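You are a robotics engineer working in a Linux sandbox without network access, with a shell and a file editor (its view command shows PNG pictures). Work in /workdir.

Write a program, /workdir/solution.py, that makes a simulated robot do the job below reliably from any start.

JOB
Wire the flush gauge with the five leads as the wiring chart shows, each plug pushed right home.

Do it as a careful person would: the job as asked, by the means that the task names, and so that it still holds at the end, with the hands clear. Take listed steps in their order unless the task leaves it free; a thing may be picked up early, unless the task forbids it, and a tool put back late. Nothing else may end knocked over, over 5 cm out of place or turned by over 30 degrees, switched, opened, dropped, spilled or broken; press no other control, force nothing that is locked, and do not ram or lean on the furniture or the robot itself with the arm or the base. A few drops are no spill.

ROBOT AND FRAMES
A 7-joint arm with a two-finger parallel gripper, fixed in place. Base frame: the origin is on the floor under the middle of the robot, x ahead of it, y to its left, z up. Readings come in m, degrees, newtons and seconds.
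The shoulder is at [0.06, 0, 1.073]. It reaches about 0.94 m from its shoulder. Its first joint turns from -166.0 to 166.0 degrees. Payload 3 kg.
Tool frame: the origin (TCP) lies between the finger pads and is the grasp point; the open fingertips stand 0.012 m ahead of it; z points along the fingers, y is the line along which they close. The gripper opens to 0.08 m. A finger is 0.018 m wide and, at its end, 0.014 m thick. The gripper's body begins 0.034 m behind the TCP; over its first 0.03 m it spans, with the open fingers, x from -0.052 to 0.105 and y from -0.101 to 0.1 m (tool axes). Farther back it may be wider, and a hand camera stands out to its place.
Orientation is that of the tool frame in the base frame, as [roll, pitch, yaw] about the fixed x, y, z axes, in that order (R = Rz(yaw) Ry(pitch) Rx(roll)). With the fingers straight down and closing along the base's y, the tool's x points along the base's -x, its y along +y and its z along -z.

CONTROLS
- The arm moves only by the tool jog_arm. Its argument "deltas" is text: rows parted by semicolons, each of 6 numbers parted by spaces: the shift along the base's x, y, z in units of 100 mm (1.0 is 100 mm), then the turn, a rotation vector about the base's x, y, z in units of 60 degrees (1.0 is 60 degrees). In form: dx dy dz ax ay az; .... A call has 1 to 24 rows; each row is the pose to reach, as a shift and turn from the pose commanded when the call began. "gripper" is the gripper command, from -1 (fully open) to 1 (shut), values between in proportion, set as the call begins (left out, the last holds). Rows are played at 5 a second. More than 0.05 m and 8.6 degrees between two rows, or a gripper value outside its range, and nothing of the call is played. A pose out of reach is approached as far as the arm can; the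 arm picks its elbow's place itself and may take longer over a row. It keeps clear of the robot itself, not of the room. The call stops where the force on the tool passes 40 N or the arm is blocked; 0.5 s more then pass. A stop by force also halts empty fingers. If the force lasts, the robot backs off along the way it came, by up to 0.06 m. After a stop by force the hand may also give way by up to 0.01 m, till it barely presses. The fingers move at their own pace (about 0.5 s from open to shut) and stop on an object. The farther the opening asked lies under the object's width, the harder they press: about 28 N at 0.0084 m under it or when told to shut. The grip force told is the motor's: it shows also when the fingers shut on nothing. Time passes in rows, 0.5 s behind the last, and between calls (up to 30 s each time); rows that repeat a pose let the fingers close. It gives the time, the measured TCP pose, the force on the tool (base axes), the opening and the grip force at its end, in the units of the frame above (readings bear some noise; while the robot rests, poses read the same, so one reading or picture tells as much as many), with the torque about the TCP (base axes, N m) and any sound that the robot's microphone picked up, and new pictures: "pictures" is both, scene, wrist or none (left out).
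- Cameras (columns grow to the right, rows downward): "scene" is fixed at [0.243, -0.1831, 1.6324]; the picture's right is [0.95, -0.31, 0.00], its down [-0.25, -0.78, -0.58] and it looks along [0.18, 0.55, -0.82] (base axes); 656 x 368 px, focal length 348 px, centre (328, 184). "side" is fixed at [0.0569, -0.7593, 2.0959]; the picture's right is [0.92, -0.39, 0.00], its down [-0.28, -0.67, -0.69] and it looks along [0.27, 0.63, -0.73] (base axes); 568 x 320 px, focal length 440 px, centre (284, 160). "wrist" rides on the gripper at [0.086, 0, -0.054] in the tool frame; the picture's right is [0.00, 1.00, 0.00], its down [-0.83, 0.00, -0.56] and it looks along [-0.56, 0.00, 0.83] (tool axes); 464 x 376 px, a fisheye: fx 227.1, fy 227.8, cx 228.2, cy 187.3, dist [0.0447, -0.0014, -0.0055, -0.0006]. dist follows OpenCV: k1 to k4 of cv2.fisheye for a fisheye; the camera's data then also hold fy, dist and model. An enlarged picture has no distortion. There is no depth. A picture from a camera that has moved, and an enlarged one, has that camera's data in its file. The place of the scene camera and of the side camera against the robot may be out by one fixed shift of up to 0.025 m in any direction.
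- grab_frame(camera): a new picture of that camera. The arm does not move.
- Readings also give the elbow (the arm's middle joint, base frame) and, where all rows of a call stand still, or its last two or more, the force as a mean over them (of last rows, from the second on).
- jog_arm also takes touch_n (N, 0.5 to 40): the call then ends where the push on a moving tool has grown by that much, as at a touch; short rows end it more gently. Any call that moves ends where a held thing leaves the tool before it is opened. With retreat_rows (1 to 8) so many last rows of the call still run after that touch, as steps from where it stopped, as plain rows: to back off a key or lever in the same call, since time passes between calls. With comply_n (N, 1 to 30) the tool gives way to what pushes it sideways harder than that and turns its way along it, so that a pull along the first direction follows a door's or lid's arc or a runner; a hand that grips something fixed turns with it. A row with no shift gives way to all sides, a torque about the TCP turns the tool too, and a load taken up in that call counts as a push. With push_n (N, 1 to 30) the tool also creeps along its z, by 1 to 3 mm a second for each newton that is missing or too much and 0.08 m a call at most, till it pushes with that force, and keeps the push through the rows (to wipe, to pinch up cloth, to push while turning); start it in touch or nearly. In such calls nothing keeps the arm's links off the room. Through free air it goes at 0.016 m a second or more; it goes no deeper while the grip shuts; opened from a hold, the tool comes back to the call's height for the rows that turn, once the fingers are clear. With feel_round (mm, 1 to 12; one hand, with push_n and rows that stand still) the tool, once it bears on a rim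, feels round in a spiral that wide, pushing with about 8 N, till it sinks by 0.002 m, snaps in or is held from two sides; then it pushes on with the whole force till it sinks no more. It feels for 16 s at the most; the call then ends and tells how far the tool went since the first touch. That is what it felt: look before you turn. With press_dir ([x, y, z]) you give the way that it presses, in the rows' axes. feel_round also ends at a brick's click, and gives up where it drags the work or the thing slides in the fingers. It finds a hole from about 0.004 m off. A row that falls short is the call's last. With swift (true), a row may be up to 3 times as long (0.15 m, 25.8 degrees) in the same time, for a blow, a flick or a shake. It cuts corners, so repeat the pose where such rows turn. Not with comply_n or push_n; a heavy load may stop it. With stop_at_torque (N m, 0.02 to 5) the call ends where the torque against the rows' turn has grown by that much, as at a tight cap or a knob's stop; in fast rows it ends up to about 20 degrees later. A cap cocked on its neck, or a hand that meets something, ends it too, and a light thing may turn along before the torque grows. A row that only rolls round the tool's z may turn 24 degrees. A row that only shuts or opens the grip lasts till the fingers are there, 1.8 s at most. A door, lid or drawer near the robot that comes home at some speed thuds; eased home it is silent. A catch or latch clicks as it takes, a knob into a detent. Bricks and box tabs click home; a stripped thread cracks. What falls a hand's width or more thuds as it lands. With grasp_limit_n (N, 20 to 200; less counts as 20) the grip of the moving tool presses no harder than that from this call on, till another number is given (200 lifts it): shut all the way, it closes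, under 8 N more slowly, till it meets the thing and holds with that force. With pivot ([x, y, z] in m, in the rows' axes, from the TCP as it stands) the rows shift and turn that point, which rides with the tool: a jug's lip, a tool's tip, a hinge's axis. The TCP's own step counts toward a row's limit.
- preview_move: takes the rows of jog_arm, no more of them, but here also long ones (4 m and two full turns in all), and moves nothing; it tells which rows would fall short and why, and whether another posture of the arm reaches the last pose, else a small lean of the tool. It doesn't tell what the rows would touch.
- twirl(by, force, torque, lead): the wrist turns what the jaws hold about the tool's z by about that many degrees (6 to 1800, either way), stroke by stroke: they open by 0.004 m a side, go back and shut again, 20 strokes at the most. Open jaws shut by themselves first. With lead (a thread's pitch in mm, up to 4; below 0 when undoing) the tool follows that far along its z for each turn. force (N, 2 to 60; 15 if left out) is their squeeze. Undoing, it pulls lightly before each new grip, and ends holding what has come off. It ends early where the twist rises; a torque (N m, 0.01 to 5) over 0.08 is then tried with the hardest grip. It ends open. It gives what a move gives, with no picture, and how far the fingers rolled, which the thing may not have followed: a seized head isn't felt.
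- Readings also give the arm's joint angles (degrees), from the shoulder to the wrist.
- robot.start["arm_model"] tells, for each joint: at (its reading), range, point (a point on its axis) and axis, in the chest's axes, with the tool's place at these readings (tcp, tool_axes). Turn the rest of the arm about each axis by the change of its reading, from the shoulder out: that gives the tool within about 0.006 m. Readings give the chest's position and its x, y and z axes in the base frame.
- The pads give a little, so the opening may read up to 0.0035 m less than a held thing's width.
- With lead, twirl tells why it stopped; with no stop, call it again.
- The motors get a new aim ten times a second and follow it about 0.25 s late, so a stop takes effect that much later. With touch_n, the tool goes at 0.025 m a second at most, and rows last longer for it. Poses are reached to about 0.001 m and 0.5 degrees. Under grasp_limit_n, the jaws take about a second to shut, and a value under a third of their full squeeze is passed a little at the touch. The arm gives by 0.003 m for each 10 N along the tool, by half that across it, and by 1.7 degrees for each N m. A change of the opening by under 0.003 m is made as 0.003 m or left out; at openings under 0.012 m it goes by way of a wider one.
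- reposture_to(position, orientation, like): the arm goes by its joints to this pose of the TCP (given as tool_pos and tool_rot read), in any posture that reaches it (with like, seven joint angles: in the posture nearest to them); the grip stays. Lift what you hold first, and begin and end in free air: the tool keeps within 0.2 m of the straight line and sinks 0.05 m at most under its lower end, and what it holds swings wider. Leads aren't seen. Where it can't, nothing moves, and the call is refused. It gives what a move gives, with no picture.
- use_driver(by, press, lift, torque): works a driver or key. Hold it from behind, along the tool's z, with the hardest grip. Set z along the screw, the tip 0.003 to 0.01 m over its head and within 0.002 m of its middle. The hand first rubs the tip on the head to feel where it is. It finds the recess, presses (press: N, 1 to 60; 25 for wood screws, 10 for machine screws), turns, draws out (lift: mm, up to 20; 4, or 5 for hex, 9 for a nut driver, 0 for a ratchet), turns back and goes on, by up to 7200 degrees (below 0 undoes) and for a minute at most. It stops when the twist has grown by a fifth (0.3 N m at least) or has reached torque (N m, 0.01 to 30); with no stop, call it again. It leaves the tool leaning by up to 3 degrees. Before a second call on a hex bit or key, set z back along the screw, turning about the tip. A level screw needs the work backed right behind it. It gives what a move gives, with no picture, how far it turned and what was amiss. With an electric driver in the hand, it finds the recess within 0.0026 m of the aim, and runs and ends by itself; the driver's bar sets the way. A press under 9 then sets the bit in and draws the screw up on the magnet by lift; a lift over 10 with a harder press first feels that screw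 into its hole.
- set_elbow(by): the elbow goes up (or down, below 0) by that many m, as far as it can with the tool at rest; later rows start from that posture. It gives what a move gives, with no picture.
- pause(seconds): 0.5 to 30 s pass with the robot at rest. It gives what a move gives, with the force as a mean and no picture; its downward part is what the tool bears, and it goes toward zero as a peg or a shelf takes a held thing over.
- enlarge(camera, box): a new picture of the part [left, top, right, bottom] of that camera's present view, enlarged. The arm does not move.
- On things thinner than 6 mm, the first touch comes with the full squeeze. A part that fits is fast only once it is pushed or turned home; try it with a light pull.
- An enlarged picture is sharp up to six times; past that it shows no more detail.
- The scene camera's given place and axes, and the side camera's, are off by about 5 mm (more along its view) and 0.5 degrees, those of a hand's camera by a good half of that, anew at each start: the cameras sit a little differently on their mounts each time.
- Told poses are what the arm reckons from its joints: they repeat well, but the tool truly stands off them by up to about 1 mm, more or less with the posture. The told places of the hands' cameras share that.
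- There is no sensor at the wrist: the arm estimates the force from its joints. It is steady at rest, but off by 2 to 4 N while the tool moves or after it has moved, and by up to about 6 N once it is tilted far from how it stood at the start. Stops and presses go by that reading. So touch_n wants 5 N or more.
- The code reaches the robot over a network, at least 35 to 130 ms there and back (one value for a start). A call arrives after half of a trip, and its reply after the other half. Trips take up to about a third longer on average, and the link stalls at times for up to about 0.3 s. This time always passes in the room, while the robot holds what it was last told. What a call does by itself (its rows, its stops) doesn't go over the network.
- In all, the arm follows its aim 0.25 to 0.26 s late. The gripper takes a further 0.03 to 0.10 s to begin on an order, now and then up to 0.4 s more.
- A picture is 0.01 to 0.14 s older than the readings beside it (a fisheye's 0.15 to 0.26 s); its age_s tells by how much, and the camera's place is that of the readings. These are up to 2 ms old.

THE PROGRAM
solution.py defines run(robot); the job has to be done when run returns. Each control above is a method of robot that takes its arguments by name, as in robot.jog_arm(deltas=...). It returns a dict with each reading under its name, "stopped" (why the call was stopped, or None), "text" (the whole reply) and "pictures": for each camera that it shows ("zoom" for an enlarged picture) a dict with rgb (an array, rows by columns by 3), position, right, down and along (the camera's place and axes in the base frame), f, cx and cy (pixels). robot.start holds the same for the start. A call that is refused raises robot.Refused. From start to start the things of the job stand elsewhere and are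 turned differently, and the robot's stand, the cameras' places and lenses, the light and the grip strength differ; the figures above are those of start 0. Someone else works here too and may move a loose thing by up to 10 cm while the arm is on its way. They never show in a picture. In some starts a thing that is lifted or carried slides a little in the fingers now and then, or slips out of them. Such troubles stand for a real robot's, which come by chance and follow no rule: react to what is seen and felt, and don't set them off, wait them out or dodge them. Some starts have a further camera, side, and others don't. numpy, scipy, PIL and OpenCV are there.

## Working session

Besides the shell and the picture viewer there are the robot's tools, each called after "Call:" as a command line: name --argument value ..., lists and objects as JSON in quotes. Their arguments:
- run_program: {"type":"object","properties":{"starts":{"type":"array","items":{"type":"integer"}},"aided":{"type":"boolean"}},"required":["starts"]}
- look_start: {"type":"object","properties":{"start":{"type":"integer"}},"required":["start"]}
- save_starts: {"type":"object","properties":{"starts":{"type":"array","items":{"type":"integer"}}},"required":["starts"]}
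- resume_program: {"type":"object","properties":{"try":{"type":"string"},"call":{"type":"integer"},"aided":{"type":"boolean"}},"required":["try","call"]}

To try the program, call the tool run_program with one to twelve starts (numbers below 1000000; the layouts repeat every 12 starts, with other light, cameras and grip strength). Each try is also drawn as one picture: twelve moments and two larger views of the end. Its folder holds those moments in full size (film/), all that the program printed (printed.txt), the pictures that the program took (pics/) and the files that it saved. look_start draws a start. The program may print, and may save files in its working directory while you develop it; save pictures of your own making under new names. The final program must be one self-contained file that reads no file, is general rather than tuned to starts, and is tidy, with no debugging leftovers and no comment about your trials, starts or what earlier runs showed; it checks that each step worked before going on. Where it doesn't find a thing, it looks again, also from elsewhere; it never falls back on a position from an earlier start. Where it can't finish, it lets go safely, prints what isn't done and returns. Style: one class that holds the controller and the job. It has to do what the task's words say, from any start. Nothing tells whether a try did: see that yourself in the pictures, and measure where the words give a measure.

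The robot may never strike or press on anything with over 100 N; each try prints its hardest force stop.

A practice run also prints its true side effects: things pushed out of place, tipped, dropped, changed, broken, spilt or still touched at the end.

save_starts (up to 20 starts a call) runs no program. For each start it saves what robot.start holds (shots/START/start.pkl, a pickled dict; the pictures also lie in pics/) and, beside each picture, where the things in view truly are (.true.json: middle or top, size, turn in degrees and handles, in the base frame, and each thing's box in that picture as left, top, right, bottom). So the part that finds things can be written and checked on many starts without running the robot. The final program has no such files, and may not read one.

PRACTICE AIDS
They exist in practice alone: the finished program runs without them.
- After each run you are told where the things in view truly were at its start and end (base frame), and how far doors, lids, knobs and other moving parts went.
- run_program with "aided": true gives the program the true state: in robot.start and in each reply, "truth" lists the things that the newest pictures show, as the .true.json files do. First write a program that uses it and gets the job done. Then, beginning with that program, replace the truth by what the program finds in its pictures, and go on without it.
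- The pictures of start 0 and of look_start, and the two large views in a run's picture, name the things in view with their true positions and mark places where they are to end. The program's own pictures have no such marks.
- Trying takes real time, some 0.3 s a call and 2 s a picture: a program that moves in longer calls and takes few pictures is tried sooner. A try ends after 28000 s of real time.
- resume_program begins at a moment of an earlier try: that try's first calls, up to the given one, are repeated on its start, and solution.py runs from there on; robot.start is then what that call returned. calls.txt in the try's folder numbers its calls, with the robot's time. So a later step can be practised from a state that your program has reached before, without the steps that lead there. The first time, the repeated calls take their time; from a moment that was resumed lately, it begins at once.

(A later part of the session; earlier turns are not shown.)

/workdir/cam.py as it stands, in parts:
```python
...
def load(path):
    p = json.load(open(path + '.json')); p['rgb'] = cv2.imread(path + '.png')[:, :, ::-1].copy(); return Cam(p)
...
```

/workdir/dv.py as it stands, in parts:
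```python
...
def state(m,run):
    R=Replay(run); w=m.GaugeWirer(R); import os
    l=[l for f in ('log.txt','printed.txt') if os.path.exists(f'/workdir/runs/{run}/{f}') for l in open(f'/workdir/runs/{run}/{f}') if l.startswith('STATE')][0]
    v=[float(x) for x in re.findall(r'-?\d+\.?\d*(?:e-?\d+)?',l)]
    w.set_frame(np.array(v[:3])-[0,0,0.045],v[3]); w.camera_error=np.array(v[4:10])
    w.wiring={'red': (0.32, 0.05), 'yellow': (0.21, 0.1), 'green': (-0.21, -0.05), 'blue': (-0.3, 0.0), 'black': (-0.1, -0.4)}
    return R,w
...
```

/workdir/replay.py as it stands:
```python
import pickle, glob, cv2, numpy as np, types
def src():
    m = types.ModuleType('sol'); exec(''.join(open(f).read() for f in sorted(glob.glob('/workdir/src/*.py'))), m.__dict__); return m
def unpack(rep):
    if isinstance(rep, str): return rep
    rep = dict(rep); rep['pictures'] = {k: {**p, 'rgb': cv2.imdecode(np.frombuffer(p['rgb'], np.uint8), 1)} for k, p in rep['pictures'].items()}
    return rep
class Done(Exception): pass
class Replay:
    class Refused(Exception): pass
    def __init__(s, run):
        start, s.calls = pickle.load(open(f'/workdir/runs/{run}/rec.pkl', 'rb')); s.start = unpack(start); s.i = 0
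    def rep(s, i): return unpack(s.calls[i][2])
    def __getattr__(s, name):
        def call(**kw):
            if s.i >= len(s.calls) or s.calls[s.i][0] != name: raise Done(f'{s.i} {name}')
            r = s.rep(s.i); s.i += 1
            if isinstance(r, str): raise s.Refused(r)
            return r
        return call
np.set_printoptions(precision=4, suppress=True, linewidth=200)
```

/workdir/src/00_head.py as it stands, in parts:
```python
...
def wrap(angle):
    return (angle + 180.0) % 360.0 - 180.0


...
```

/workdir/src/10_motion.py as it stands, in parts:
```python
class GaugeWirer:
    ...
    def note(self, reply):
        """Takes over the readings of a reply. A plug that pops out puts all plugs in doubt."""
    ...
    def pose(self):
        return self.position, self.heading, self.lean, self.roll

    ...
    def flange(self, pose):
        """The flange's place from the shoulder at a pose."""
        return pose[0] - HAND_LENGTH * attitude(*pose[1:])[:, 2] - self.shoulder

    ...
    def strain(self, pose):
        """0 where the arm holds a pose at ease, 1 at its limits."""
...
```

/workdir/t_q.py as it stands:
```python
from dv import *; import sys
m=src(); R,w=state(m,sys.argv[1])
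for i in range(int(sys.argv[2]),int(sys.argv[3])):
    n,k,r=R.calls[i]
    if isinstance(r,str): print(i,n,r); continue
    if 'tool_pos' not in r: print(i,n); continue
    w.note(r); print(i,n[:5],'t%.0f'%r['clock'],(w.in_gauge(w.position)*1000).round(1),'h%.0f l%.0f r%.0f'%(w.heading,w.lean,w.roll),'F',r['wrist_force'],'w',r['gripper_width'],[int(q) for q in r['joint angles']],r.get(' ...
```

```bash
cd /workdir; python t_q.py 034_start33 108 135; python t_q.py 034_start33 425 436; python t_q.py 034_start33 603 615
```

```text
108 jog_a t250 [-110.3  139.8  290.6] h-0 l-12 r0 F [0.6, 0.0, -1.1] w 0.0271 [-3, 8, 47, 115, 2, 67, 43]   
109 pause t251 [-110.2  139.3  290.6] h-0 l-12 r0 F [0.7, 0.2, -1.2] w 0.0271 [-3, 8, 47, 115, 2, 67, 43]   
110 enlarge
111 jog_a t254 [-127.8  380.5  289.8] h0 l-12 r-0 F [1.9, 0.0, -1.0] w 0.0271 [31, 45, 41, 65, -18, 82, 67]   
112 pause t256 [-127.5  380.2  290. ] h0 l-12 r-0 F [2.1, 0.2, -0.1] w 0.0271 [31, 45, 41, 65, -17, 82, 67]   
113 enlarge
114 repos t260 [-253.4 -514.7  220.1] h-10 l0 r-0 F [1.0, 1.1, -0.6] w 0.0271 [-21, -24, -29, 159, -17, 43, -25]   
115 preview_move
116 jog_a t262 [-253.4 -513.2   97.4] h-10 l-0 r0 F [0.9, -0.5, -0.5] w 0.0271 [-12, 1, -35, 162, 1, 17, -39]   
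117 pause t264 [-253.4 -513.1   97.4] h-10 l-0 r0 F [1.0, -0.5, -0.5] w 0.0271 [-12, 1, -35, 162, 1, 17, -39]   
118 enlarge
119 jog_a t266 [-253.1 -513.2  220.2] h-10 l-0 r0 F [-0.6, 0.7, -1.5] w 0.0271 [-20, -24, -30, 159, -18, 44, -25]   
120 repos t269 [-206.7 -510.6  219.8] h-100 l28 r0 F [2.5, 0.8, -0.4] w 0.0271 [-61, -21, 23, 161, -35, 28, 92]   
121 preview_move
122 jog_a t272 [-207.5 -509.5   67.2] h-100 l28 r0 F [0.7, 0.3, 0.3] w 0.0271 [-149, -30, 111, 158, -48, -2, 116]   
123 pause t274 [-207.4 -509.5   67.4] h-100 l28 r0 F [0.8, 0.4, 0.3] w 0.0271 [-149, -30, 111, 158, -48, -2, 116]   
124 enlarge
125 jog_a t276 [-207.8 -509.2   66.4] h-97 l28 r-0 F [0.6, 0.0, 0.4] w 0.0271 [-149, -31, 111, 158, -49, -5, 115]   
126 jog_a t279 [-208.6 -509.9   24.6] h-97 l28 r-0 F [3.1, 0.7, 0.8] w 0.0271 [-155, -40, 123, 158, -27, -13, 102]   
127 jog_a t281 [-208.3 -509.9   17.1] h-97 l28 r-0 F [2.0, -0.8, 1.0] w 0.0271 [-157, -42, 125, 157, -27, -14, 103]   
128 jog_a t282 [-208.4 -509.8   17.1] h-97 l28 r0 F [1.5, -0.5, 0.5] w 0.0181 [-157, -42, 125, 157, -27, -15, 103]   
129 jog_a t286 [ -71.  -410.   106.4] h-10 l28 r-1 F [0.9, -1.1, -1.1] w 0.0181 [-163, -26, 127, 150, -62, -32, 47]   ['n: row 19 (row 19: joint 1, 6 at its end (1 is at the shoulder); short by 0.005 m and 3.0 degrees)']
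130 jog_a t288 [ -82.1 -414.5  105.8] h-10 l27 r-1 F [2.8, 0.7, -1.3] w 0.0181 [-163, -25, 125, 151, -63, -32, 46]   ['n: row 3 (row 3: joint 1, 6 at its end (1 is at the shoulder); short by 0.014 m and 1.0 degrees)']
131 jog_a t289 [ -82.2 -415.5  220.1] h-10 l28 r-1 F [1.0, 0.1, 0.3] w 0.018 [-133, -10, 94, 137, -124, -26, 105]   
132 reposture_to it found no way there; nothing moved
133 jog_a t292 [-142.9 -450.6  138. ] h-10 l27 r-1 F [2.3, 0.8, -0.1] w 0.018 [-163, -18, 112, 155, -76, -33, 46]   ['n: row 8 (row 8: joint 1, 6 at its end (1 is at the shoulder); short by 0.023 m and 0.0 degrees)']
134 jog_a t293 [-142.9 -450.3  220.2] h-10 l27 r-0 F [2.1, 0.0, -2.1] w 0.018 [-119, -8, 69, 144, -121, -28, 91]   
425 enlarge
426 jog_a t951 [-109.8 -400.4  290.2] h0 l-12 r-0 F [0.8, 0.9, -1.4] w 0.0227 [11, -15, -31, 137, -12, 67, -12]   
427 pause t952 [-109.8 -400.4  290.2] h0 l-12 r-0 F [1.3, 1.3, -1.3] w 0.0227 [11, -15, -31, 137, -12, 67, -11]   
428 enlarge
429 repos t958 [-164.7  -14.2  219.5] h-160 l14 r-0 F [1.9, 1.0, -1.8] w 0.0227 [36, -8, -3, 144, 3, 57, -169]   
430 preview_move
431 jog_a t959 [-165.   -15.4   97.7] h-160 l14 r0 F [1.2, 0.5, 0.3] w 0.0227 [35, 8, -2, 146, 5, 38, -171]   
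432 pause t961 [-165.   -15.4   97.8] h-160 l14 r0 F [1.1, 0.4, 0.4] w 0.0227 [35, 8, -2, 146, 5, 38, -171]   
433 enlarge
434 jog_a t963 [-164.9  -15.5  220. ] h-160 l14 r0 F [0.0, -0.2, -1.5] w 0.0227 [34, -8, -1, 144, 3, 58, -169]   
435 reposture_to it found no way there; nothing moved
603 enlarge
604 jog_a t1353 [-110.2 -399.9  290. ] h-0 l-12 r0 F [1.3, -0.4, -1.7] w 0.0227 [11, -15, -31, 137, -12, 68, -12]   
605 pause t1354 [-109.9 -399.5  290. ] h-0 l-12 r0 F [1.5, -0.8, -1.8] w 0.0227 [11, -15, -31, 137, -12, 68, -12]   
606 enlarge
607 repos t1359 [-200.3   42.8  220.5] h-170 l14 r-0 F [0.9, -0.1, -1.0] w 0.0227 [45, -8, -4, 143, 8, 56, -153]   
608 preview_move
609 jog_a t1360 [-199.1   42.2   96.4] h-170 l14 r0 F [0.9, -0.8, 0.1] w 0.0227 [40, 9, 1, 146, 11, 37, -158]   
610 pause t1362 [-199.1   42.2   96.5] h-170 l14 r0 F [0.9, -0.6, 0.1] w 0.0227 [40, 9, 1, 146, 11, 37, -158]   
611 enlarge
612 jog_a t1364 [-199.2   42.3  220. ] h-170 l14 r0 F [1.5, 0.1, -0.8] w 0.0227 [39, -7, 1, 143, 8, 57, -154]   
613 reposture_to it found no way there; nothing moved
614 jog_a t1366 [-199.2   42.3  219.9] h-170 l14 r0 F [1.5, 0.1, -0.9] w 0.0427 [39, -7, 1, 143, 8, 57, -154]   
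```

```bash
cd /workdir; python - <<'E'
import pickle
s,c=pickle.load(open('runs/034_start33/rec.pkl','rb'))
for i in list(range(113,124))+list(range(607,614)):
    n,k,r=c[i]
    if n=='reposture_to': print(i,n,k, r if isinstance(r,str) else r['text'][:900])
    if n=='preview_move': print(i,n,r['text'][:900])
E
```

```text
114 reposture_to {'position': [0.3016305115482324, -0.2749457826477418, 0.9597079961378687], 'orientation': [180.0, 0.0, 169.9453694355422], 'like': [-48.690034929810366, 0.0, 0.0, 130.0, 0.0, 50.0, -38.635404365352564]} clock: 260.2
tool_pos: [0.3015, -0.2755, 0.9598]
tool_rot: [-179.9, 0.1, 169.9]
wrist_force: [1.0, 1.1, -0.6]
torque: [-0.04, 0.14, 0.07]
gripper_width: 0.0271
gripper_force: 0.0
joint angles: [-21.1, -24.5, -29.9, 159.3, -17.5, 43.5, -25.7]
elbow: [-0.0159, -0.015, 1.39]
chest position: [0.0, 0.0, 1.0731]
chest axes: [[1.0, -0.0001, 0.0], [0.0001, 1.0, 0.0], [0.0, 0.0, 1.0]]
115 preview_move every row is in reach
120 reposture_to {'position': [0.3480344347672841, -0.2709865011623767, 0.9597079961378687], 'orientation': [180.0, 28.000000000000014, 79.9453694355422], 'like': [-29.888013973604178, 0.0, 0.0, 130.0, 0.0, 50.0, 70.16661659085362]} clock: 269.3
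tool_pos: [0.3483, -0.2714, 0.9595]
tool_rot: [180.0, 27.9, 80.0]
wrist_force: [2.5, 0.8, -0.4]
torque: [-0.1, 0.27, -0.25]
gripper_width: 0.0271
gripper_force: 0.1
joint angles: [-61.0, -21.0, 23.5, 161.8, -35.5, 28.7, 92.1]
elbow: [0.0681, 0.0529, 1.395]
chest position: [0.0, 0.0001, 1.0731]
chest axes: [[1.0, 0.0, 0.0], [0.0, 1.0, 0.0], [0.0, 0.0, 1.0]]
121 preview_move every row is in reach
607 reposture_to {'position': [0.3557942750139676, 0.282002826289774, 0.9597079961378687], 'orientation': [180.0, 14.000000000000007, 9.94536943554222], 'like': [40.103307432947624, 0.0, 0.0, 130.0, 0.0, 50.0, -149.84206200259462]} clock: 1358.7
tool_pos: [0.3552, 0.282, 0.9602]
tool_rot: [-179.8, 13.8, 9.9]
wrist_force: [0.9, -0.1, -1.0]
torque: [0.05, 0.16, 0.05]
gripper_width: 0.0227
gripper_force: 0.1
joint angles: [45.1, -8.1, -4.0, 143.8, 8.1, 56.3, -153.9]
elbow: [0.0899, 0.0219, 1.3971]
chest position: [-0.0003, -0.0001, 1.0733]
chest axes: [[1.0, 0.0, 0.0001], [0.0, 1.0, 0.0], [-0.0001, 0.0, 1.0]]
608 preview_move every row is in reach
613 reposture_to {'position': [0.310952368292519, 0.2771858353633863, 0.9597079961378687], 'orientation': [180.0, 14.000000000000007, 99.94536943554222], 'like': [53.420940642339, 0.0, 0.0, 130.0, 0.0, 50.0, 133.4755712067968]} it found no way there; nothing moved
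```

```bash
cd /workdir; cat dv.py; ls runs | tr '\n' ' '; cat > t_ro.py <<'E'
from dv import *; import sys,glob,re
m=src()
for d in sorted(glob.glob('runs/'+sys.argv[1])):
    r=d[5:]
    try: log=open(d+'/log.txt').read().split('\n')
    except: continue
    idx=[(int(l.split()[0][1:]),l) for l in log if 'CHOICE' in l]
    if not any('->-0.4' in l for i,l in idx): continue
    try: R,w=state(m,r)
    except Exception as e: print(r,e); continue
    for k,(i,l) in enumerate(idx):
        if '->-0.4' not in l or 'connect' not in l: continue
        end=idx[k+1][0] if k+1<len(idx) else len(R.calls)
        g=None; out=False; last=None
        for j in range(i,end):
            n,kw,rep=R.calls[j]
            if isinstance(rep,str) or 'tool_pos' not in rep: continue
            if g is None and kw.get('gripper')==1.0:
                g=j; w.note(rep); gp=w.pose(); st=w.strain(gp); q=rep['joint angles']
            elif g and 'out of reach' in rep['text']: out=True
            if g and 'snap' in (rep.get('heard') or ''): last=rep['joint angles']
        if g: print(r[:12].ljust(12),gp[0][:2].round(2),'h%.0f l%.0f st%.2f'%(gp[1],gp[2],st),[int(x) for x in q],'->',last and [int(x) for x in last],'OUT' if out else '')
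E
python t_ro.py '0[23]*'
```

```text
from replay import *; from grid import grid
import re
COL={'red':(0,0,255),'yellow':(0,220,255),'green':(0,170,0),'blue':(255,80,0),'black':(40,40,40)}
def xy(m,w,p): return tuple(int(x) for x in m.cells(w.in_gauge(p))[::-1])
def draw_map(m,w,grasp=None,photo=False,traces=True,rest=None):
    g=w.map_grid(); im=np.full(g.shape,225,np.uint8); im[w.heights()>0]=170
    if photo:
        lefts=w.in_gauge(g[0])[:,1]; st=np.array([w.in_gauge(v.origin)[1] for v in w.views]); k=abs(lefts[:,None]-st).argmin(1)
        for j,v in enumerate(w.views):
            if (k==j).any(): im[:,k==j]=np.nan_to_num(m.rectify(v,g[:,k==j]))[...,::-1].clip(0,255)
    else:
        for c,mask in w.cords.items(): im[mask]=COL[c]
    for p in w.loose:
        a,b=[xy(m,w,p.middle+s*m.ahead(p.heading)) for s in (0,0.04)]
        cv2.arrowedLine(im,a,b,(255,0,255),1); cv2.circle(im,a,3,(255,255,255),1)
    if rest is not None:
        a,b=[xy(m,w,rest.middle+s*m.ahead(rest.heading)) for s in (-0.03,0.03)]; cv2.arrowedLine(im,a,b,(0,128,255),3)
    for pose,col in ((grasp and grasp.pose,(255,255,0)),):
        if pose is not None:
            pts=w.hand(pose,grasp.opening); im[m.cells(pts[pts[:,2]<0.075])]=col
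    return im[60:480,100:1300].copy()
def truth_plugs(rep):
    return [(t['name'].split()[0],np.array(t['centre']),(t['yaw']+270)%360-180,t['tilt']) for t in rep.get('truth',[]) if 'plug' in t['name']]
def state(m,run):
    R=Replay(run); w=m.GaugeWirer(R); import os
    l=[l for f in ('log.txt','printed.txt') if os.path.exists(f'/workdir/runs/{run}/{f}') for l in open(f'/workdir/runs/{run}/{f}') if l.startswith('STATE')][0]
    v=[float(x) for x in re.findall(r'-?\d+\.?\d*(?:e-?\d+)?',l)]
    w.set_frame(np.array(v[:3])-[0,0,0.045],v[3]); w.camera_error=np.array(v[4:10])
    w.wiring={'red': (0.32, 0.05), 'yellow': (0.21, 0.1), 'green': (-0.21, -0.05), 'blue': (-0.3, 0.0), 'black': (-0.1, -0.4)}
    return R,w
def scan_calls(R,start):
    """the four map zooms from call start on"""
    out=[]
    for i in range(start,len(R.calls)):
        n,kw,_=R.calls[i]
        if n=='enlarge' and kw['box'][2]-kw['box'][0]>200: out.append(i)
        if len(out)==4: return out
def offline_scan(m,R,w,idx,offset=0.0):
    it=iter(idx); w.views=[]
    def pose_at(i):
        while 'tool_pos' not in R.calls[i][2]: i-=1
        w.note(R.calls[i][2])
    pose_at(idx[0])
    def zoom(*a):
        i=next(it); pose_at(i); v=w.as_view(R.rep(i)['pictures']['zoom']); w.views.append(v); return v
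    w.move=w.fly=lambda *a,**k: True; w.settle=lambda *a: None; w.zoom=zoom; w.in_doubt=False
    w.scan(offset)
def fg(w,g): return '<%s h%.0f l%.0f o%.0f ->%s r%.0f>'%((w.in_gauge(g.pose[0])*1000).round(),g.pose[1],g.pose[2],g.opening*1000,getattr(g,'socket',None),getattr(g,'roll',0))
def plugged_at(run,call):
    out={}
    for l in open(f'/workdir/runs/{run}/log.txt'):
        g=re.match(r'PLUGGED #(\d+) (.*)',l)
        if g and int(g.group(1))<=call: out=eval(g.group(2))
    return out
def scans(run):
    return [int(g.group(1)) for l in open(f'/workdir/runs/{run}/log.txt') for g in [re.match(r'#(\d+)-\d+ t\d+ cpu\S+ scan',l)] if g]
def set_plugged(m,w,table):
    for left,(colour,position,heading,lean,roll,width,opening) in table.items():
        plug=m.new_plug(colour,None,w.facing)
        w.plugged[left]=m.changed(plug,middle=w.place(-plug.shape[0],left,0.045),grasp=m.SimpleNamespace(pose=(np.array(position),heading,lean,roll),width=width,opening=opening,socket=left,roll=roll))
def at_scan(m,run,call,offset=0.0):
    R,w=state(m,run); set_plugged(m,w,plugged_at(run,call)); offline_scan(m,R,w,scan_calls(R,call),offset); return R,w
def gap(m,w,pose,opening):
    pts=w.hand(pose,opening); best=(9999,)
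    for lo,hi in np.array(w.fixed_boxes()):
        d=np.linalg.norm(np.maximum(np.maximum(lo-pts,pts-hi),0),axis=1); k=d.argmin()
        if d[k]*1000<best[0]: best=(round(float(d[k])*1000,1),(m.hand_points(round(opening,3))[k]*1000).round(),(pts[k]*1000).round())
    return best
002_start0 003_start0 004_start0 005_start0 006_start0 007_start0 007_start1 007_start10 007_start11 007_start2 007_start3 007_start4 007_start5 007_start6 007_start7 007_start8 007_start9 008_start0 008_start11 008_start3 008_start5 008_start7 008_start8 009_start0 010_start0 011_start0 012_start0 013_start0 014_start0 015_start12 015_start14 015_start16 015_start17 015_start18 015_start20 015_start22 015_start23 016_start13 016_start15 016_start17 016_start21 017_start0 018_start4 019_start0 019_start1 019_start4 019_start9 020_start4 021_start0 022_start0 023_start0 023_start10 023_start2 023_start7 024_start0 024_start10 024_start2 024_start7 025_start1 025_start3 025_start4 025_start9 026_start1 026_start10 026_start3 026_start9 027_start16 027_start19 027_start4 027_start7 028_start16 028_start19 028_start4 028_start7 029_start24 029_start25 029_start27 029_start28 029_start30 029_start31 029_start32 029_start35 031_start44 031_start56 031_start68 031_start80 032_start44 033_start44 034_start26 034_start29 034_start33 034_start34 034_start36 034_start39 034_start47 034_start92 024_start0   [ 0.4  -0.02] h-80 l28 st0.59 [-110, -36, 130, 163, 4, -1, 99] -> [-154, -30, 146, 151, -33, -30, 33] 
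024_start2   [ 0.36 -0.09] h-159 l28 st0.64 [10, 19, -18, 154, -14, 32, -196] -> None 
024_start2   [ 0.45 -0.11] h19 l28 st0.54 [37, 31, -46, 148, 121, 36, -137] -> None 
024_start2   [ 0.46 -0.12] h12 l21 st0.01 [32, 31, -40, 144, 113, 26, -123] -> [38, 34, -37, 130, 123, 16, -108] 
024_start7   [ 0.38 -0.33] h-70 l28 st0.30 [-113, 48, 56, 142, -125, 44, 115] -> [-94, 52, 57, 136, -109, 21, 51] 
025_start1   [ 0.5  -0.14] h-60 l28 st0.00 [-141, -43, 131, 149, -22, -16, 84] -> None OUT
025_start1   [ 0.52 -0.1 ] h-4 l7 st0.00 [4, 28, -9, 140, 48, 6, -47] -> None 
025_start1   [ 0.49 -0.15] h32 l28 st0.00 [12, 30, -30, 138, 101, 34, -141] -> None 
025_start1   [ 0.51 -0.03] h22 l28 st0.29 [31, 29, -29, 140, 125, 24, -136] -> None 
025_start3   [ 0.5  -0.21] h172 l28 st0.23 [-24, 35, 1, 116, -9, 55, -187] -> None 
025_start3   [ 0.45 -0.19] h188 l28 st0.56 [-20, 29, -1, 129, -17, 47, -194] -> None 
025_start3   [ 0.43 -0.11] h170 l28 st0.04 [-2, 26, -11, 137, 4, 45, -188] -> None 
025_start4   [ 0.43 -0.23] h-89 l28 st0.00 [-132, -58, 129, 141, 91, 13, 10] -> [-118, -49, 116, 141, 118, 39, -96] 
026_start1   [ 0.43 -0.17] h-64 l28 st0.43 [-110, 74, 68, 153, -129, 76, 115] -> [-91, 78, 71, 136, -117, 52, 54] 
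026_start3   [ 0.43 -0.19] h-74 l28 st0.02 [-123, -58, 128, 142, 109, 14, -15] -> None 
026_start9   [ 0.34 -0.25] h-105 l28 st0.37 [-152, -39, 125, 159, -23, -8, 109] -> [-121, -59, 112, 141, 122, 51, -98] 
029_start24  [ 0.39 -0.12] h-98 l28 st0.21 [-128, -36, 130, 160, 3, 1, 100] -> [-160, -29, 154, 153, -23, -32, 23] 
029_start25  [ 0.45 -0.14] h-81 l28 st0.00 [-136, -39, 132, 155, -3, -6, 88] -> [-163, -35, 145, 137, -58, -27, 52] 
029_start27  [ 0.41 -0.28] h-107 l28 st0.00 [-143, -54, 130, 140, 64, 13, 40] -> [-132, -59, 118, 123, 111, 43, -87] 
029_start28  [ 0.42 -0.11] h-91 l28 st0.00 [-127, -37, 130, 158, 0, 0, 98] -> [-112, -60, 112, 143, 122, 48, -91] 
029_start30  [ 0.48 -0.27] h-89 l28 st0.00 [16, 40, -44, 139, -30, 0, 102] -> [-17, 33, -13, 133, -60, -23, 36] 
029_start31  [ 0.34 -0.28] h-93 l28 st0.52 [-131, -65, 125, 147, 111, 23, -8] -> [-119, -62, 110, 141, 120, 54, -94] 
029_start32  [ 0.37 -0.17] h-99 l28 st0.62 [-136, -37, 127, 163, -9, -4, 105] -> [-164, -29, 147, 149, -42, -28, 34] OUT
029_start35  [ 0.45 -0.2 ] h-87 l28 st0.00 [-148, -40, 134, 151, 1, -6, 81] -> [-164, -45, 138, 118, -78, -32, 76] OUT
034_start26  [ 0.42 -0.18] h-87 l28 st0.00 [-142, -39, 127, 155, -23, -6, 104] -> [-159, -37, 141, 136, -58, -30, 54] 
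034_start29  [ 0.39 -0.17] h-95 l28 st0.35 [-137, -37, 128, 160, -7, -5, 100] -> [-158, -37, 141, 138, -52, -31, 49] 
034_start33  [ 0.35 -0.27] h-97 l28 st0.30 [-157, -42, 125, 157, -27, -15, 103] -> None OUT
034_start33  [ 0.43 -0.25] h-52 l28 st0.78 [-107, 51, 59, 145, -129, 44, 108] -> [-96, 56, 59, 136, -114, 24, 53] 
034_start34  [ 0.39 -0.15] h-85 l28 st0.64 [-109, -61, 127, 151, 98, 19, 14] -> [-104, -60, 111, 143, 120, 45, -83] 
034_start36  [ 0.42 -0.06] h-75 l28 st0.46 [-118, -38, 128, 161, -9, -6, 100] -> [-151, -31, 142, 150, -38, -30, 39] 
034_start39  [ 0.45 -0.3 ] h-89 l28 st0.00 [12, 41, -46, 140, -41, -4, 107] -> [-12, 40, -18, 113, -92, -22, 73] OUT
034_start47  [ 0.44 -0.24] h-90 l28 st0.00 [-134, -56, 130, 139, 80, 12, 19] -> [-136, -47, 130, 123, 108, 29, -89] 
034_start92  [ 0.39 -0.2 ] h-90 l28 st0.37 [-143, -42, 123, 157, -34, -12, 113] -> [-164, -29, 147, 149, -44, -28, 35] OUT
```

```bash
cd /workdir; cat > t_fl.py <<'E'
from dv import *; import sys,glob,re
m=src()
for d in sorted(sum((glob.glob('runs/'+a) for a in sys.argv[1:]),[])):
    r=d[5:]
    log=open(d+'/log.txt').read().split('\n')
    idx=[(int(l.split()[0][1:]),l) for l in log if 'CHOICE' in l]
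    R,w=state(m,r)
    for k,(i,l) in enumerate(idx):
        end=idx[k+1][0] if k+1<len(idx) else len(R.calls)
        g=None; out=False; last=None; hov=None; top=None
        for j in range(i,end):
            n,kw,rep=R.calls[j]
            if isinstance(rep,str) or 'tool_pos' not in rep: continue
            if g is None and 'gripper' in kw and kw['gripper']!=1.0: hov=rep['joint angles']
            if g is None and kw.get('gripper')==1.0:
                g=j; w.note(rep); gp=w.pose(); st=w.strain(gp); q=rep['joint angles']
            elif g and 'out of reach' in rep['text']: out=True
            if g and rep['tool_pos'][2]>1.37 and not top: top=rep['joint angles']
            if g and 'snap' in (rep.get('heard') or ''): last=rep['joint angles']
        I=lambda v: v and [int(x) for x in v]
        if g and '->-0.4' not in l and (out or abs(q[2])>60 or last and abs(last[2])>70): print(r[:12].ljust(12),l.split()[3][:4],gp[0][:2].round(2),'h%.0f l%.0f'%(gp[1],gp[2]),I(hov)[:3],I(q),'top',top and I(top)[:3],'->',I(last),'OUT' if out else '')
E
python t_fl.py '029*' '034*'
```

```text
029_start24  conn [ 0.4  -0.02] h267 l14 [-115, -13, 119] [-135, -24, 144, 161, 6, 2, 98] top [-48, -39, 29] -> [44, 32, -11, 125, -45, 8, 79] 
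029_start24  conn [ 0.41 -0.03] h263 l14 [-119, -14, 122] [-136, -25, 144, 159, 13, 4, 94] top None -> [-138, -25, 164, 141, 15, 1, 12] 
029_start24  conn [0.42 0.07] h255 l14 [-96, -21, 120] [-107, -32, 135, 151, 40, 18, 95] top [-46, -37, 36] -> [31, 28, -2, 130, -34, 10, 63] 
029_start24  conn [0.38 0.3 ] h-61 l14 [-61, -41, 119] [-75, -41, 133, 139, 45, 24, 80] top None -> [-99, -50, 145, 102, 26, 25, 35] 
029_start25  conn [0.46 0.16] h271 l14 [-93, -29, 126] [-103, -36, 137, 142, 34, 22, 93] top None -> [-108, -49, 147, 101, 29, 29, 25] 
029_start25  conn [ 0.4  -0.07] h268 l21 [-113, -18, 112] [-130, -29, 134, 162, -2, 0, 101] top None -> [-107, -74, 145, 56, 32, 35, 46] 
029_start27  conn [0.38 0.19] h266 l7 [-84, -17, 125] [-94, -28, 139, 151, 51, 18, 91] top None -> [-116, -49, 145, 100, 37, 37, 9] 
029_start27  conn [0.41 0.2 ] h-83 l14 [-82, -27, 123] [-93, -33, 137, 146, 35, 19, 95] top None -> [-119, -43, 149, 113, 35, 21, 6] 
029_start28  conn [0.44 0.06] h-97 l14 [-104, -21, 125] [-115, -30, 140, 150, 30, 14, 94] top [-44, -38, 35] -> [23, 24, -5, 139, -31, 4, 49] 
029_start28  conn [0.46 0.09] h-437 l14 [-94, -29, 122] [-109, -34, 139, 147, 40, 13, 70] top None -> [-109, -38, 152, 117, 22, 21, 28] 
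029_start28  conn [ 0.4 -0.1] h-448 l28 [-114, -25, 109] [-125, -37, 129, 162, -2, -3, 99] top None -> [-150, -32, 141, 151, -37, -32, 38] 
029_start30  conn [ 0.58 -0.02] h266 l14 [12, 23, -13] [23, 33, -22, 130, -4, 20, 103] top [31, -23, -17] -> [148, -50, -125, 120, -79, 41, 77] 
029_start30  conn [0.4 0.2] h280 l7 [-93, -18, 132] [-104, -27, 147, 149, 39, 13, 87] top None -> [-115, -39, 147, 118, 36, 27, 6] 
029_start31  conn [0.41 0.05] h-74 l14 [-81, -37, 113] [-95, -41, 130, 152, 77, 18, 37] top None -> [-96, -43, 138, 122, 50, 19, 5] 
029_start31  conn [0.31 0.27] h-75 l14 [-57, -23, 117] [-67, -34, 132, 151, 47, 22, 97] top None -> [-116, -32, 153, 130, 28, 11, 14] 
029_start32  conn [0.38 0.33] h-63 l14 [-59, -47, 116] [-66, -51, 125, 134, 56, 35, 78] top None -> [-94, -46, 137, 115, 45, 25, 13] 
029_start35  conn [ 0.42 -0.06] h-447 l21 [-117, -19, 116] [-130, -30, 134, 159, -4, 0, 100] top None -> [-112, -74, 143, 56, 39, 38, 36] 
034_start26  conn [0.45 0.17] h265 l14 [-71, -61, 108] [-76, -64, 116, 137, 73, 50, 77] top None -> [-88, -63, 126, 100, 61, 36, 10] 
034_start26  conn [0.38 0.35] h-82 l14 [-52, -69, 106] [-55, -71, 113, 128, 72, 59, 90] top None -> [-87, -66, 120, 104, 71, 43, 0] 
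034_start29  conn [0.37 0.33] h278 l14 [-48, -77, 102] [-51, -80, 109, 130, 80, 67, 87] top [-82, -41, 73] -> [36, 57, 14, 74, -29, 45, 64] 
034_start34  conn [0.37 0.13] h-87 l14 [-80, -15, 114] [-96, -27, 138, 158, 37, 12, 94] top [-35, -35, 37] -> [24, 26, -1, 134, -42, 7, 64] 
034_start34  conn [0.43 0.05] h-91 l7 [-92, -28, 116] [-106, -35, 133, 150, 67, 20, 55] top [-52, -43, 35] -> [-22, 23, 20, 142, -39, 11, 33] 
034_start34  conn [0.39 0.14] h272 l14 [-87, -17, 120] [-99, -29, 138, 154, 34, 14, 95] top None -> [-105, -43, 150, 110, 24, 23, 31] 
034_start34  conn [ 0.44 -0.1 ] h265 l14 [5, 10, -20] [22, 24, -32, 154, -20, 4, 108] top [33, -34, -22] -> [152, -50, -122, 124, -86, 44, 89] 
034_start36  conn [ 0.41 -0.02] h268 l14 [-115, -13, 119] [-134, -23, 143, 161, 6, 2, 96] top [-46, -38, 28] -> [44, 31, -11, 125, -45, 8, 79] 
034_start36  conn [ 0.41 -0.09] h263 l14 [-106, -35, 115] [-120, -40, 131, 152, 75, 17, 38] top None -> [-109, -34, 141, 135, 67, 12, -26] 
034_start36  conn [0.42 0.07] h257 l14 [-97, -21, 120] [-109, -31, 136, 152, 39, 17, 94] top None -> None 
034_start36  conn [0.42 0.05] h256 l14 [-103, -18, 121] [-113, -30, 138, 153, 36, 15, 94] top [-49, -39, 36] -> [27, 28, 1, 129, -25, 15, 53] 
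034_start36  conn [ 0.41 -0.07] h630 l14 [-98, -41, 113] [-110, -46, 127, 151, 81, 22, 32] top None -> [-112, -35, 136, 137, 84, 15, -50] 
034_start36  conn [0.41 0.23] h630 l14 [-62, -56, 109] [-67, -59, 117, 138, 69, 46, 84] top None -> [-85, -62, 129, 100, 53, 33, 21] 
034_start39  conn [0.5  0.02] h-79 l28 [-108, -32, 123] [-116, -39, 133, 145, 1, 11, 99] top None -> [-119, -45, 149, 115, -17, -1, 59] 
034_start39  conn [0.43 0.26] h-87 l14 [-63, -63, 108] [-68, -66, 115, 131, 70, 52, 83] top None -> [-100, -59, 126, 107, 67, 36, -10] 
034_start47  conn [0.5  0.11] h-449 l14 [-109, -28, 131] [-116, -35, 141, 139, 28, 20, 91] top None -> [-115, -50, 148, 99, 29, 27, 20] 
034_start47  conn [ 0.44 -0.09] h-449 l21 [-115, -28, 120] [-132, -33, 138, 154, 24, 2, 75] top None -> [-111, -74, 143, 57, 39, 35, 36] 
034_start92  conn [0.4  0.03] h268 l14 [-106, -13, 119] [-122, -25, 143, 159, 21, 5, 93] top None -> [-123, -31, 140, 139, 78, 14, -52] 
034_start92  conn [0.41 0.17] h266 l14 [-80, -27, 119] [-90, -35, 133, 148, 45, 23, 95] top None -> [-106, -43, 150, 110, 24, 23, 30] 
```

```bash
cd /workdir; cat > t_rf.py <<'E'
from dv import *; import sys,glob,re
from scipy.spatial.transform import Rotation
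m=src()
for d in sorted(sum((glob.glob('runs/'+a) for a in sys.argv[1:]),[])):
    r=d[5:]
    R,w=state(m,r); prev=None
    for j,(n,kw,rep) in enumerate(R.calls):
        if isinstance(rep,str):
            w.note({**prev,'tool_pos':kw['position'],'tool_rot':kw['orientation']})
            print(r,j,'from',[int(x) for x in prev['joint angles']],'to',np.round(kw['position'],2),'h%.0f l%.0f'%(m.wrap(w.heading),w.lean),'like',[int(x) for x in kw['like']],'st %.2f'%w.strain(w.pose()),'flange r %.3f'%np.linalg.norm(w.flange(w.pose())[:2]),rep[:30])
        elif n=='preview_move' and 'would fall short' in rep['text']: print(r,j,'PREVIEW',[int(x) for x in prev['joint angles']],prev['tool_pos'],prev['tool_rot'],rep['text'][:260])
        elif 'tool_pos' in rep: prev=rep
E
python t_rf.py '028*' '029*' '031*' '034*'
```

```text
031_start80 47 from [37, -25, -22, 159, -5, 58, -158] to [0.31 0.1  0.96] h-90 l28 like [38, 0, 0, 130, 0, 50, 128] st 0.77 flange r 0.321 it found no way there; nothing
031_start80 68 from [37, -25, -22, 158, -5, 58, -157] to [0.31 0.1  0.96] h-90 l28 like [38, 0, 0, 130, 0, 50, 128] st 0.73 flange r 0.324 it found no way there; nothing
034_start33 132 from [-133, -10, 94, 137, -124, -26, 105] to [ 0.4  -0.09  0.96] h-0 l-0 like [-15, 0, 0, 130, 0, 50, -15] st 0.25 flange r 0.348 it found no way there; nothing
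034_start33 135 from [-119, -8, 69, 144, -121, -28, 91] to [ 0.4  -0.12  0.96] h-0 l-0 like [-19, 0, 0, 130, 0, 50, -19] st 0.07 flange r 0.356 it found no way there; nothing
034_start33 435 from [34, -8, -1, 144, 3, 58, -169] to [0.34 0.22 0.96] h-70 l28 like [51, 0, 0, 130, 0, 50, 121] st 0.26 flange r 0.400 it found no way there; nothing
034_start33 613 from [39, -7, 1, 143, 8, 57, -154] to [0.31 0.28 0.96] h-80 l14 like [53, 0, 0, 130, 0, 50, 133] st 0.66 flange r 0.407 it found no way there; nothing
034_start33 634 from [43, -7, -2, 143, 8, 56, -153] to [0.31 0.28 0.96] h-80 l14 like [53, 0, 0, 130, 0, 50, 133] st 0.66 flange r 0.408 it found no way there; nothing
034_start33 655 from [41, -7, 0, 143, 8, 56, -154] to [0.31 0.28 0.96] h-80 l14 like [53, 0, 0, 130, 0, 50, 133] st 0.66 flange r 0.407 it found no way there; nothing
034_start34 225 from [16, -19, -23, 141, -9, 68, 0] to [0.29 0.75 0.96] h15 l14 like [76, 0, 0, 130, 0, 50, 61] st 0.32 flange r 0.759 it found no way there; nothing
```

```bash
cd /workdir; grep "CHOICE connect red" runs/034_start92/log.txt; grep -h "CHOICE connect" runs/034*/log.txt | grep -v " r0>" | head -20; grep PLUGGED runs/034_start92/log.txt | tail -1 | cut -c1-1500
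```

```text
#390 t897 CHOICE connect red <G(-230,412,16) h85 l14 o23 ->0.32 r12>
#432 t1010 CHOICE connect red <G(-189,43,16) h-70 l14 o23 ->0.05 r0>
#420 t961 CHOICE connect red <G(-286,424,16) h90 l21 o23 ->0.32 r12>
#411 t942 CHOICE connect red <G(-266,229,16) h90 l21 o23 ->0.32 r12>
#381 t878 CHOICE connect red <G(-296,348,16) h90 l14 o23 ->0.32 r12>
#444 t1019 CHOICE connect red <G(-289,242,16) h90 l21 o23 ->0.32 r12>
#385 t865 CHOICE connect red <G(-297,248,16) h90 l14 o23 ->0.32 r12>
#405 t929 CHOICE connect red <G(-215,-377,16) h-90 l21 o23 ->0.32 r12>
#390 t897 CHOICE connect red <G(-230,412,16) h85 l14 o23 ->0.32 r12>
PLUGGED #454 {-0.1: ('black', [0.5346, 0.24127, 0.7935], 0.02899748641629706, 14.100020618941128, 0.0, 0.0186, 0.0276), -0.4: ('black', [0.52601, -0.05874, 0.79365], 0.02899748641629706, 28.100000000000012, 0.0, 0.0186, 0.0276), 0.0: ('blue', [0.53556, 0.34127, 0.79263], 0.02899748641629706, 14.108353683313528, 0.0, 0.0144, 0.0234), -0.3: ('blue', [0.53543, 0.04127, 0.79335], 0.02899748641629706, 13.691687016646865, 0.0, 0.0144, 0.0234), -0.05: ('green', [0.53485, 0.29127, 0.79366], 0.02899748641629706, 14.32518677916967, 0.0, 0.0144, 0.0234), -0.21: ('green', [0.53505, 0.13127, 0.79272], 0.02899748641629706, 14.750021153835105, 0.0, 0.0144, 0.0234), 0.21: ('yellow', [0.53063, 0.55126, 0.79362], 0.02899748641629706, 0.9166666666666666, 0.0, 0.0144, 0.0234), 0.1: ('yellow', [0.5352, 0.44127, 0.79342], 0.02899748641629706, 14.241666666666653, 0.0, 0.0144, 0.0234), 0.32: ('red', [0.53471, 0.65955, 0.79267], 0.02899748641629706, 13.591848604530608, 12.0, 0.0144, 0.0234), 0.05: ('red', [0.53504, 0.39127, 0.79294], 0.02899748641629706, 13.333333333333329, 0.0, 0.0144, 0.0234)}
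```

```bash
cd /workdir; python lg.py 034_start92 | tail -22 | cut -c1-200; python - <<'E'
import pickle
s,c=pickle.load(open('runs/034_start92/rec.pkl','rb'))
for i in range(430,len(c)):
    r=c[i][2]
    if isinstance(r,dict):
        for t in r.get('truth') or []:
            if 'red' in t['name'] and 'plug' in t['name']: print(i,t['name'],t['centre'],t['yaw'],t['tilt'])
E
```

```text
#88 t215 draw_out landing (-170,-540,7)
#100 t228 push 0.0089
#117 t252 connect black <G(-168,-542,17) h-90 l28 o28 ->-0>
! #133 (-55,-400,70) h0 l28 F[0, 1, 0.1] w0.0182 OUT OF REACH
#152 t320 connect blue <G(-143,184,16) h95 l14 o23 ->0>
#167 t401 draw_out landing (-140,-320,7)
#178 t415 push 0.0076
#195 t438 connect blue <G(-151,-308,16) h-90 l14 o23 ->-0>
#214 t486 push 0.0071
#231 t509 connect green <G(-168,332,16) h90 l14 o23 ->-0.05>
#246 t598 draw_out landing (-160,-490,7)
#258 t611 push 0.009
#275 t634 connect green <G(-147,-481,16) h-95 l14 o23 ->-0.21>
#294 t682 push 0.007
#311 t705 connect yellow <G(-264,342,17) h90 l0 o23 ->0.21>
#326 t789 draw_out landing (-140,-180,7)
#354 t825 connect yellow <G(-150,-172,16) h-95 l14 o23 ->0>
#390 t897 connect red <G(-230,412,16) h85 l14 o23 ->0.32 r12>
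#405 t975 draw_out landing (-220,20,7)
#415 t988 push 0.0095
#432 t1010 connect red <G(-189,43,16) h-70 l14 o23 ->0.05>
#1 t1074 work
430 red plug [0.536, 0.66, 0.785] 90.0 90
430 red plug [0.366, 0.382, 0.748] -157.0 90
431 red plug [0.536, 0.66, 0.785] 90.0 90
431 red plug [0.366, 0.382, 0.748] -157.0 90
432 red plug [0.536, 0.66, 0.785] 90.0 90
432 red plug [0.366, 0.382, 0.748] -157.0 90
433 red plug [0.536, 0.66, 0.785] 90.0 90
433 red plug [0.366, 0.382, 0.748] -157.0 90
434 red plug [0.536, 0.66, 0.785] 90.0 90
434 red plug [0.366, 0.382, 0.748] -157.0 90
435 red plug [0.536, 0.66, 0.785] 90.0 90
435 red plug [0.366, 0.382, 0.748] -157.0 90
436 red plug [0.536, 0.66, 0.785] 90.0 90
436 red plug [0.366, 0.382, 0.748] -157.0 90
437 red plug [0.536, 0.66, 0.785] 90.0 90
437 red plug [0.366, 0.382, 0.748] -157.0 90
438 red plug [0.536, 0.66, 0.785] 90.0 90
438 red plug [0.366, 0.382, 0.748] -157.0 90
439 red plug [0.536, 0.66, 0.785] 90.0 90
439 red plug [0.366, 0.382, 0.748] -157.0 90
440 red plug [0.536, 0.66, 0.785] 90.0 90
440 red plug [0.366, 0.382, 0.748] -157.0 90
441 red plug [0.536, 0.66, 0.785] 90.0 90
441 red plug [0.366, 0.382, 0.748] -157.0 90
442 red plug [0.536, 0.66, 0.785] 90.0 90
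442 red plug [0.366, 0.382, 0.748] -157.0 90
443 red plug [0.536, 0.66, 0.785] 90.0 90
443 red plug [0.366, 0.382, 0.748] -157.0 90
444 red plug [0.536, 0.66, 0.785] 90.0 90
444 red plug [0.366, 0.382, 0.748] -157.0 90
445 red plug [0.536, 0.66, 0.785] 90.0 90
445 red plug [0.366, 0.382, 0.748] -157.0 90
446 red plug [0.536, 0.66, 0.785] 90.0 90
446 red plug [0.366, 0.382, 0.747] -157.0 90
447 red plug [0.536, 0.66, 0.785] 90.0 90
447 red plug [0.51, 0.391, 0.8] -97.0 89
448 red plug [0.536, 0.66, 0.785] 90.0 90
448 red plug [0.509, 0.391, 0.785] -94.0 90
449 red plug [0.536, 0.66, 0.785] 90.0 90
449 red plug [0.527, 0.39, 0.785] -94.0 90
450 red plug [0.536, 0.66, 0.785] 90.0 90
450 red plug [0.536, 0.39, 0.786] -103.0 88
451 red plug [0.536, 0.66, 0.785] 90.0 90
451 red plug [0.536, 0.39, 0.786] -101.0 89
452 red plug [0.536, 0.66, 0.785] 90.0 90
452 red plug [0.536, 0.39, 0.786] -101.0 89
453 red plug [0.536, 0.66, 0.785] 90.0 90
453 red plug [0.536, 0.39, 0.786] -101.0 89
454 red plug [0.536, 0.66, 0.785] 90.0 90
454 red plug [0.536, 0.39, 0.786] -101.0 89
455 red plug [0.536, 0.66, 0.785] 90.0 90
455 red plug [0.536, 0.39, 0.786] -101.0 89
456 red plug [0.536, 0.66, 0.785] 90.0 90
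456 red plug [0.536, 0.39, 0.786] -101.0 89
457 red plug [0.536, 0.66, 0.785] 90.0 90
457 red plug [0.536, 0.39, 0.786] -101.0 89
458 red plug [0.536, 0.66, 0.785] 90.0 90
458 red plug [0.536, 0.39, 0.786] -101.0 89
459 red plug [0.536, 0.66, 0.785] 90.0 90
459 red plug [0.536, 0.39, 0.786] -101.0 89
460 red plug [0.536, 0.66, 0.785] 90.0 90
460 red plug [0.536, 0.39, 0.786] -101.0 89
461 red plug [0.536, 0.66, 0.785] 90.0 90
461 red plug [0.536, 0.39, 0.786] -101.0 89
462 red plug [0.536, 0.66, 0.785] 90.0 90
462 red plug [0.536, 0.39, 0.786] -101.0 89
463 red plug [0.536, 0.66, 0.785] 90.0 90
463 red plug [0.536, 0.39, 0.786] -101.0 89
464 red plug [0.536, 0.66, 0.785] 90.0 90
464 red plug [0.536, 0.39, 0.786] -101.0 89
465 red plug [0.536, 0.66, 0.785] 90.0 90
465 red plug [0.536, 0.39, 0.786] -101.0 89
466 red plug [0.536, 0.66, 0.785] 90.0 90
466 red plug [0.536, 0.39, 0.786] -101.0 89
467 red plug [0.536, 0.66, 0.785] 90.0 90
467 red plug [0.536, 0.39, 0.786] -101.0 89
468 red plug [0.536, 0.66, 0.785] 90.0 90
468 red plug [0.536, 0.39, 0.786] -101.0 89
469 red plug [0.536, 0.66, 0.785] 90.0 90
469 red plug [0.536, 0.39, 0.786] -101.0 89
470 red plug [0.536, 0.66, 0.785] 90.0 90
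470 red plug [0.536, 0.39, 0.786] -101.0 89
471 red plug [0.536, 0.66, 0.785] 90.0 90
471 red plug [0.536, 0.39, 0.786] -101.0 89
472 red plug [0.536, 0.66, 0.785] 90.0 90
472 red plug [0.536, 0.39, 0.786] -101.0 89
473 red plug [0.536, 0.66, 0.785] 90.0 90
473 red plug [0.536, 0.39, 0.786] -101.0 89
474 red plug [0.536, 0.66, 0.785] 90.0 90
474 red plug [0.536, 0.39, 0.786] -101.0 89
475 red plug [0.536, 0.66, 0.785] 90.0 90
475 red plug [0.536, 0.39, 0.786] -101.0 89
476 red plug [0.536, 0.66, 0.785] 90.0 90
476 red plug [0.536, 0.39, 0.786] -101.0 89
```

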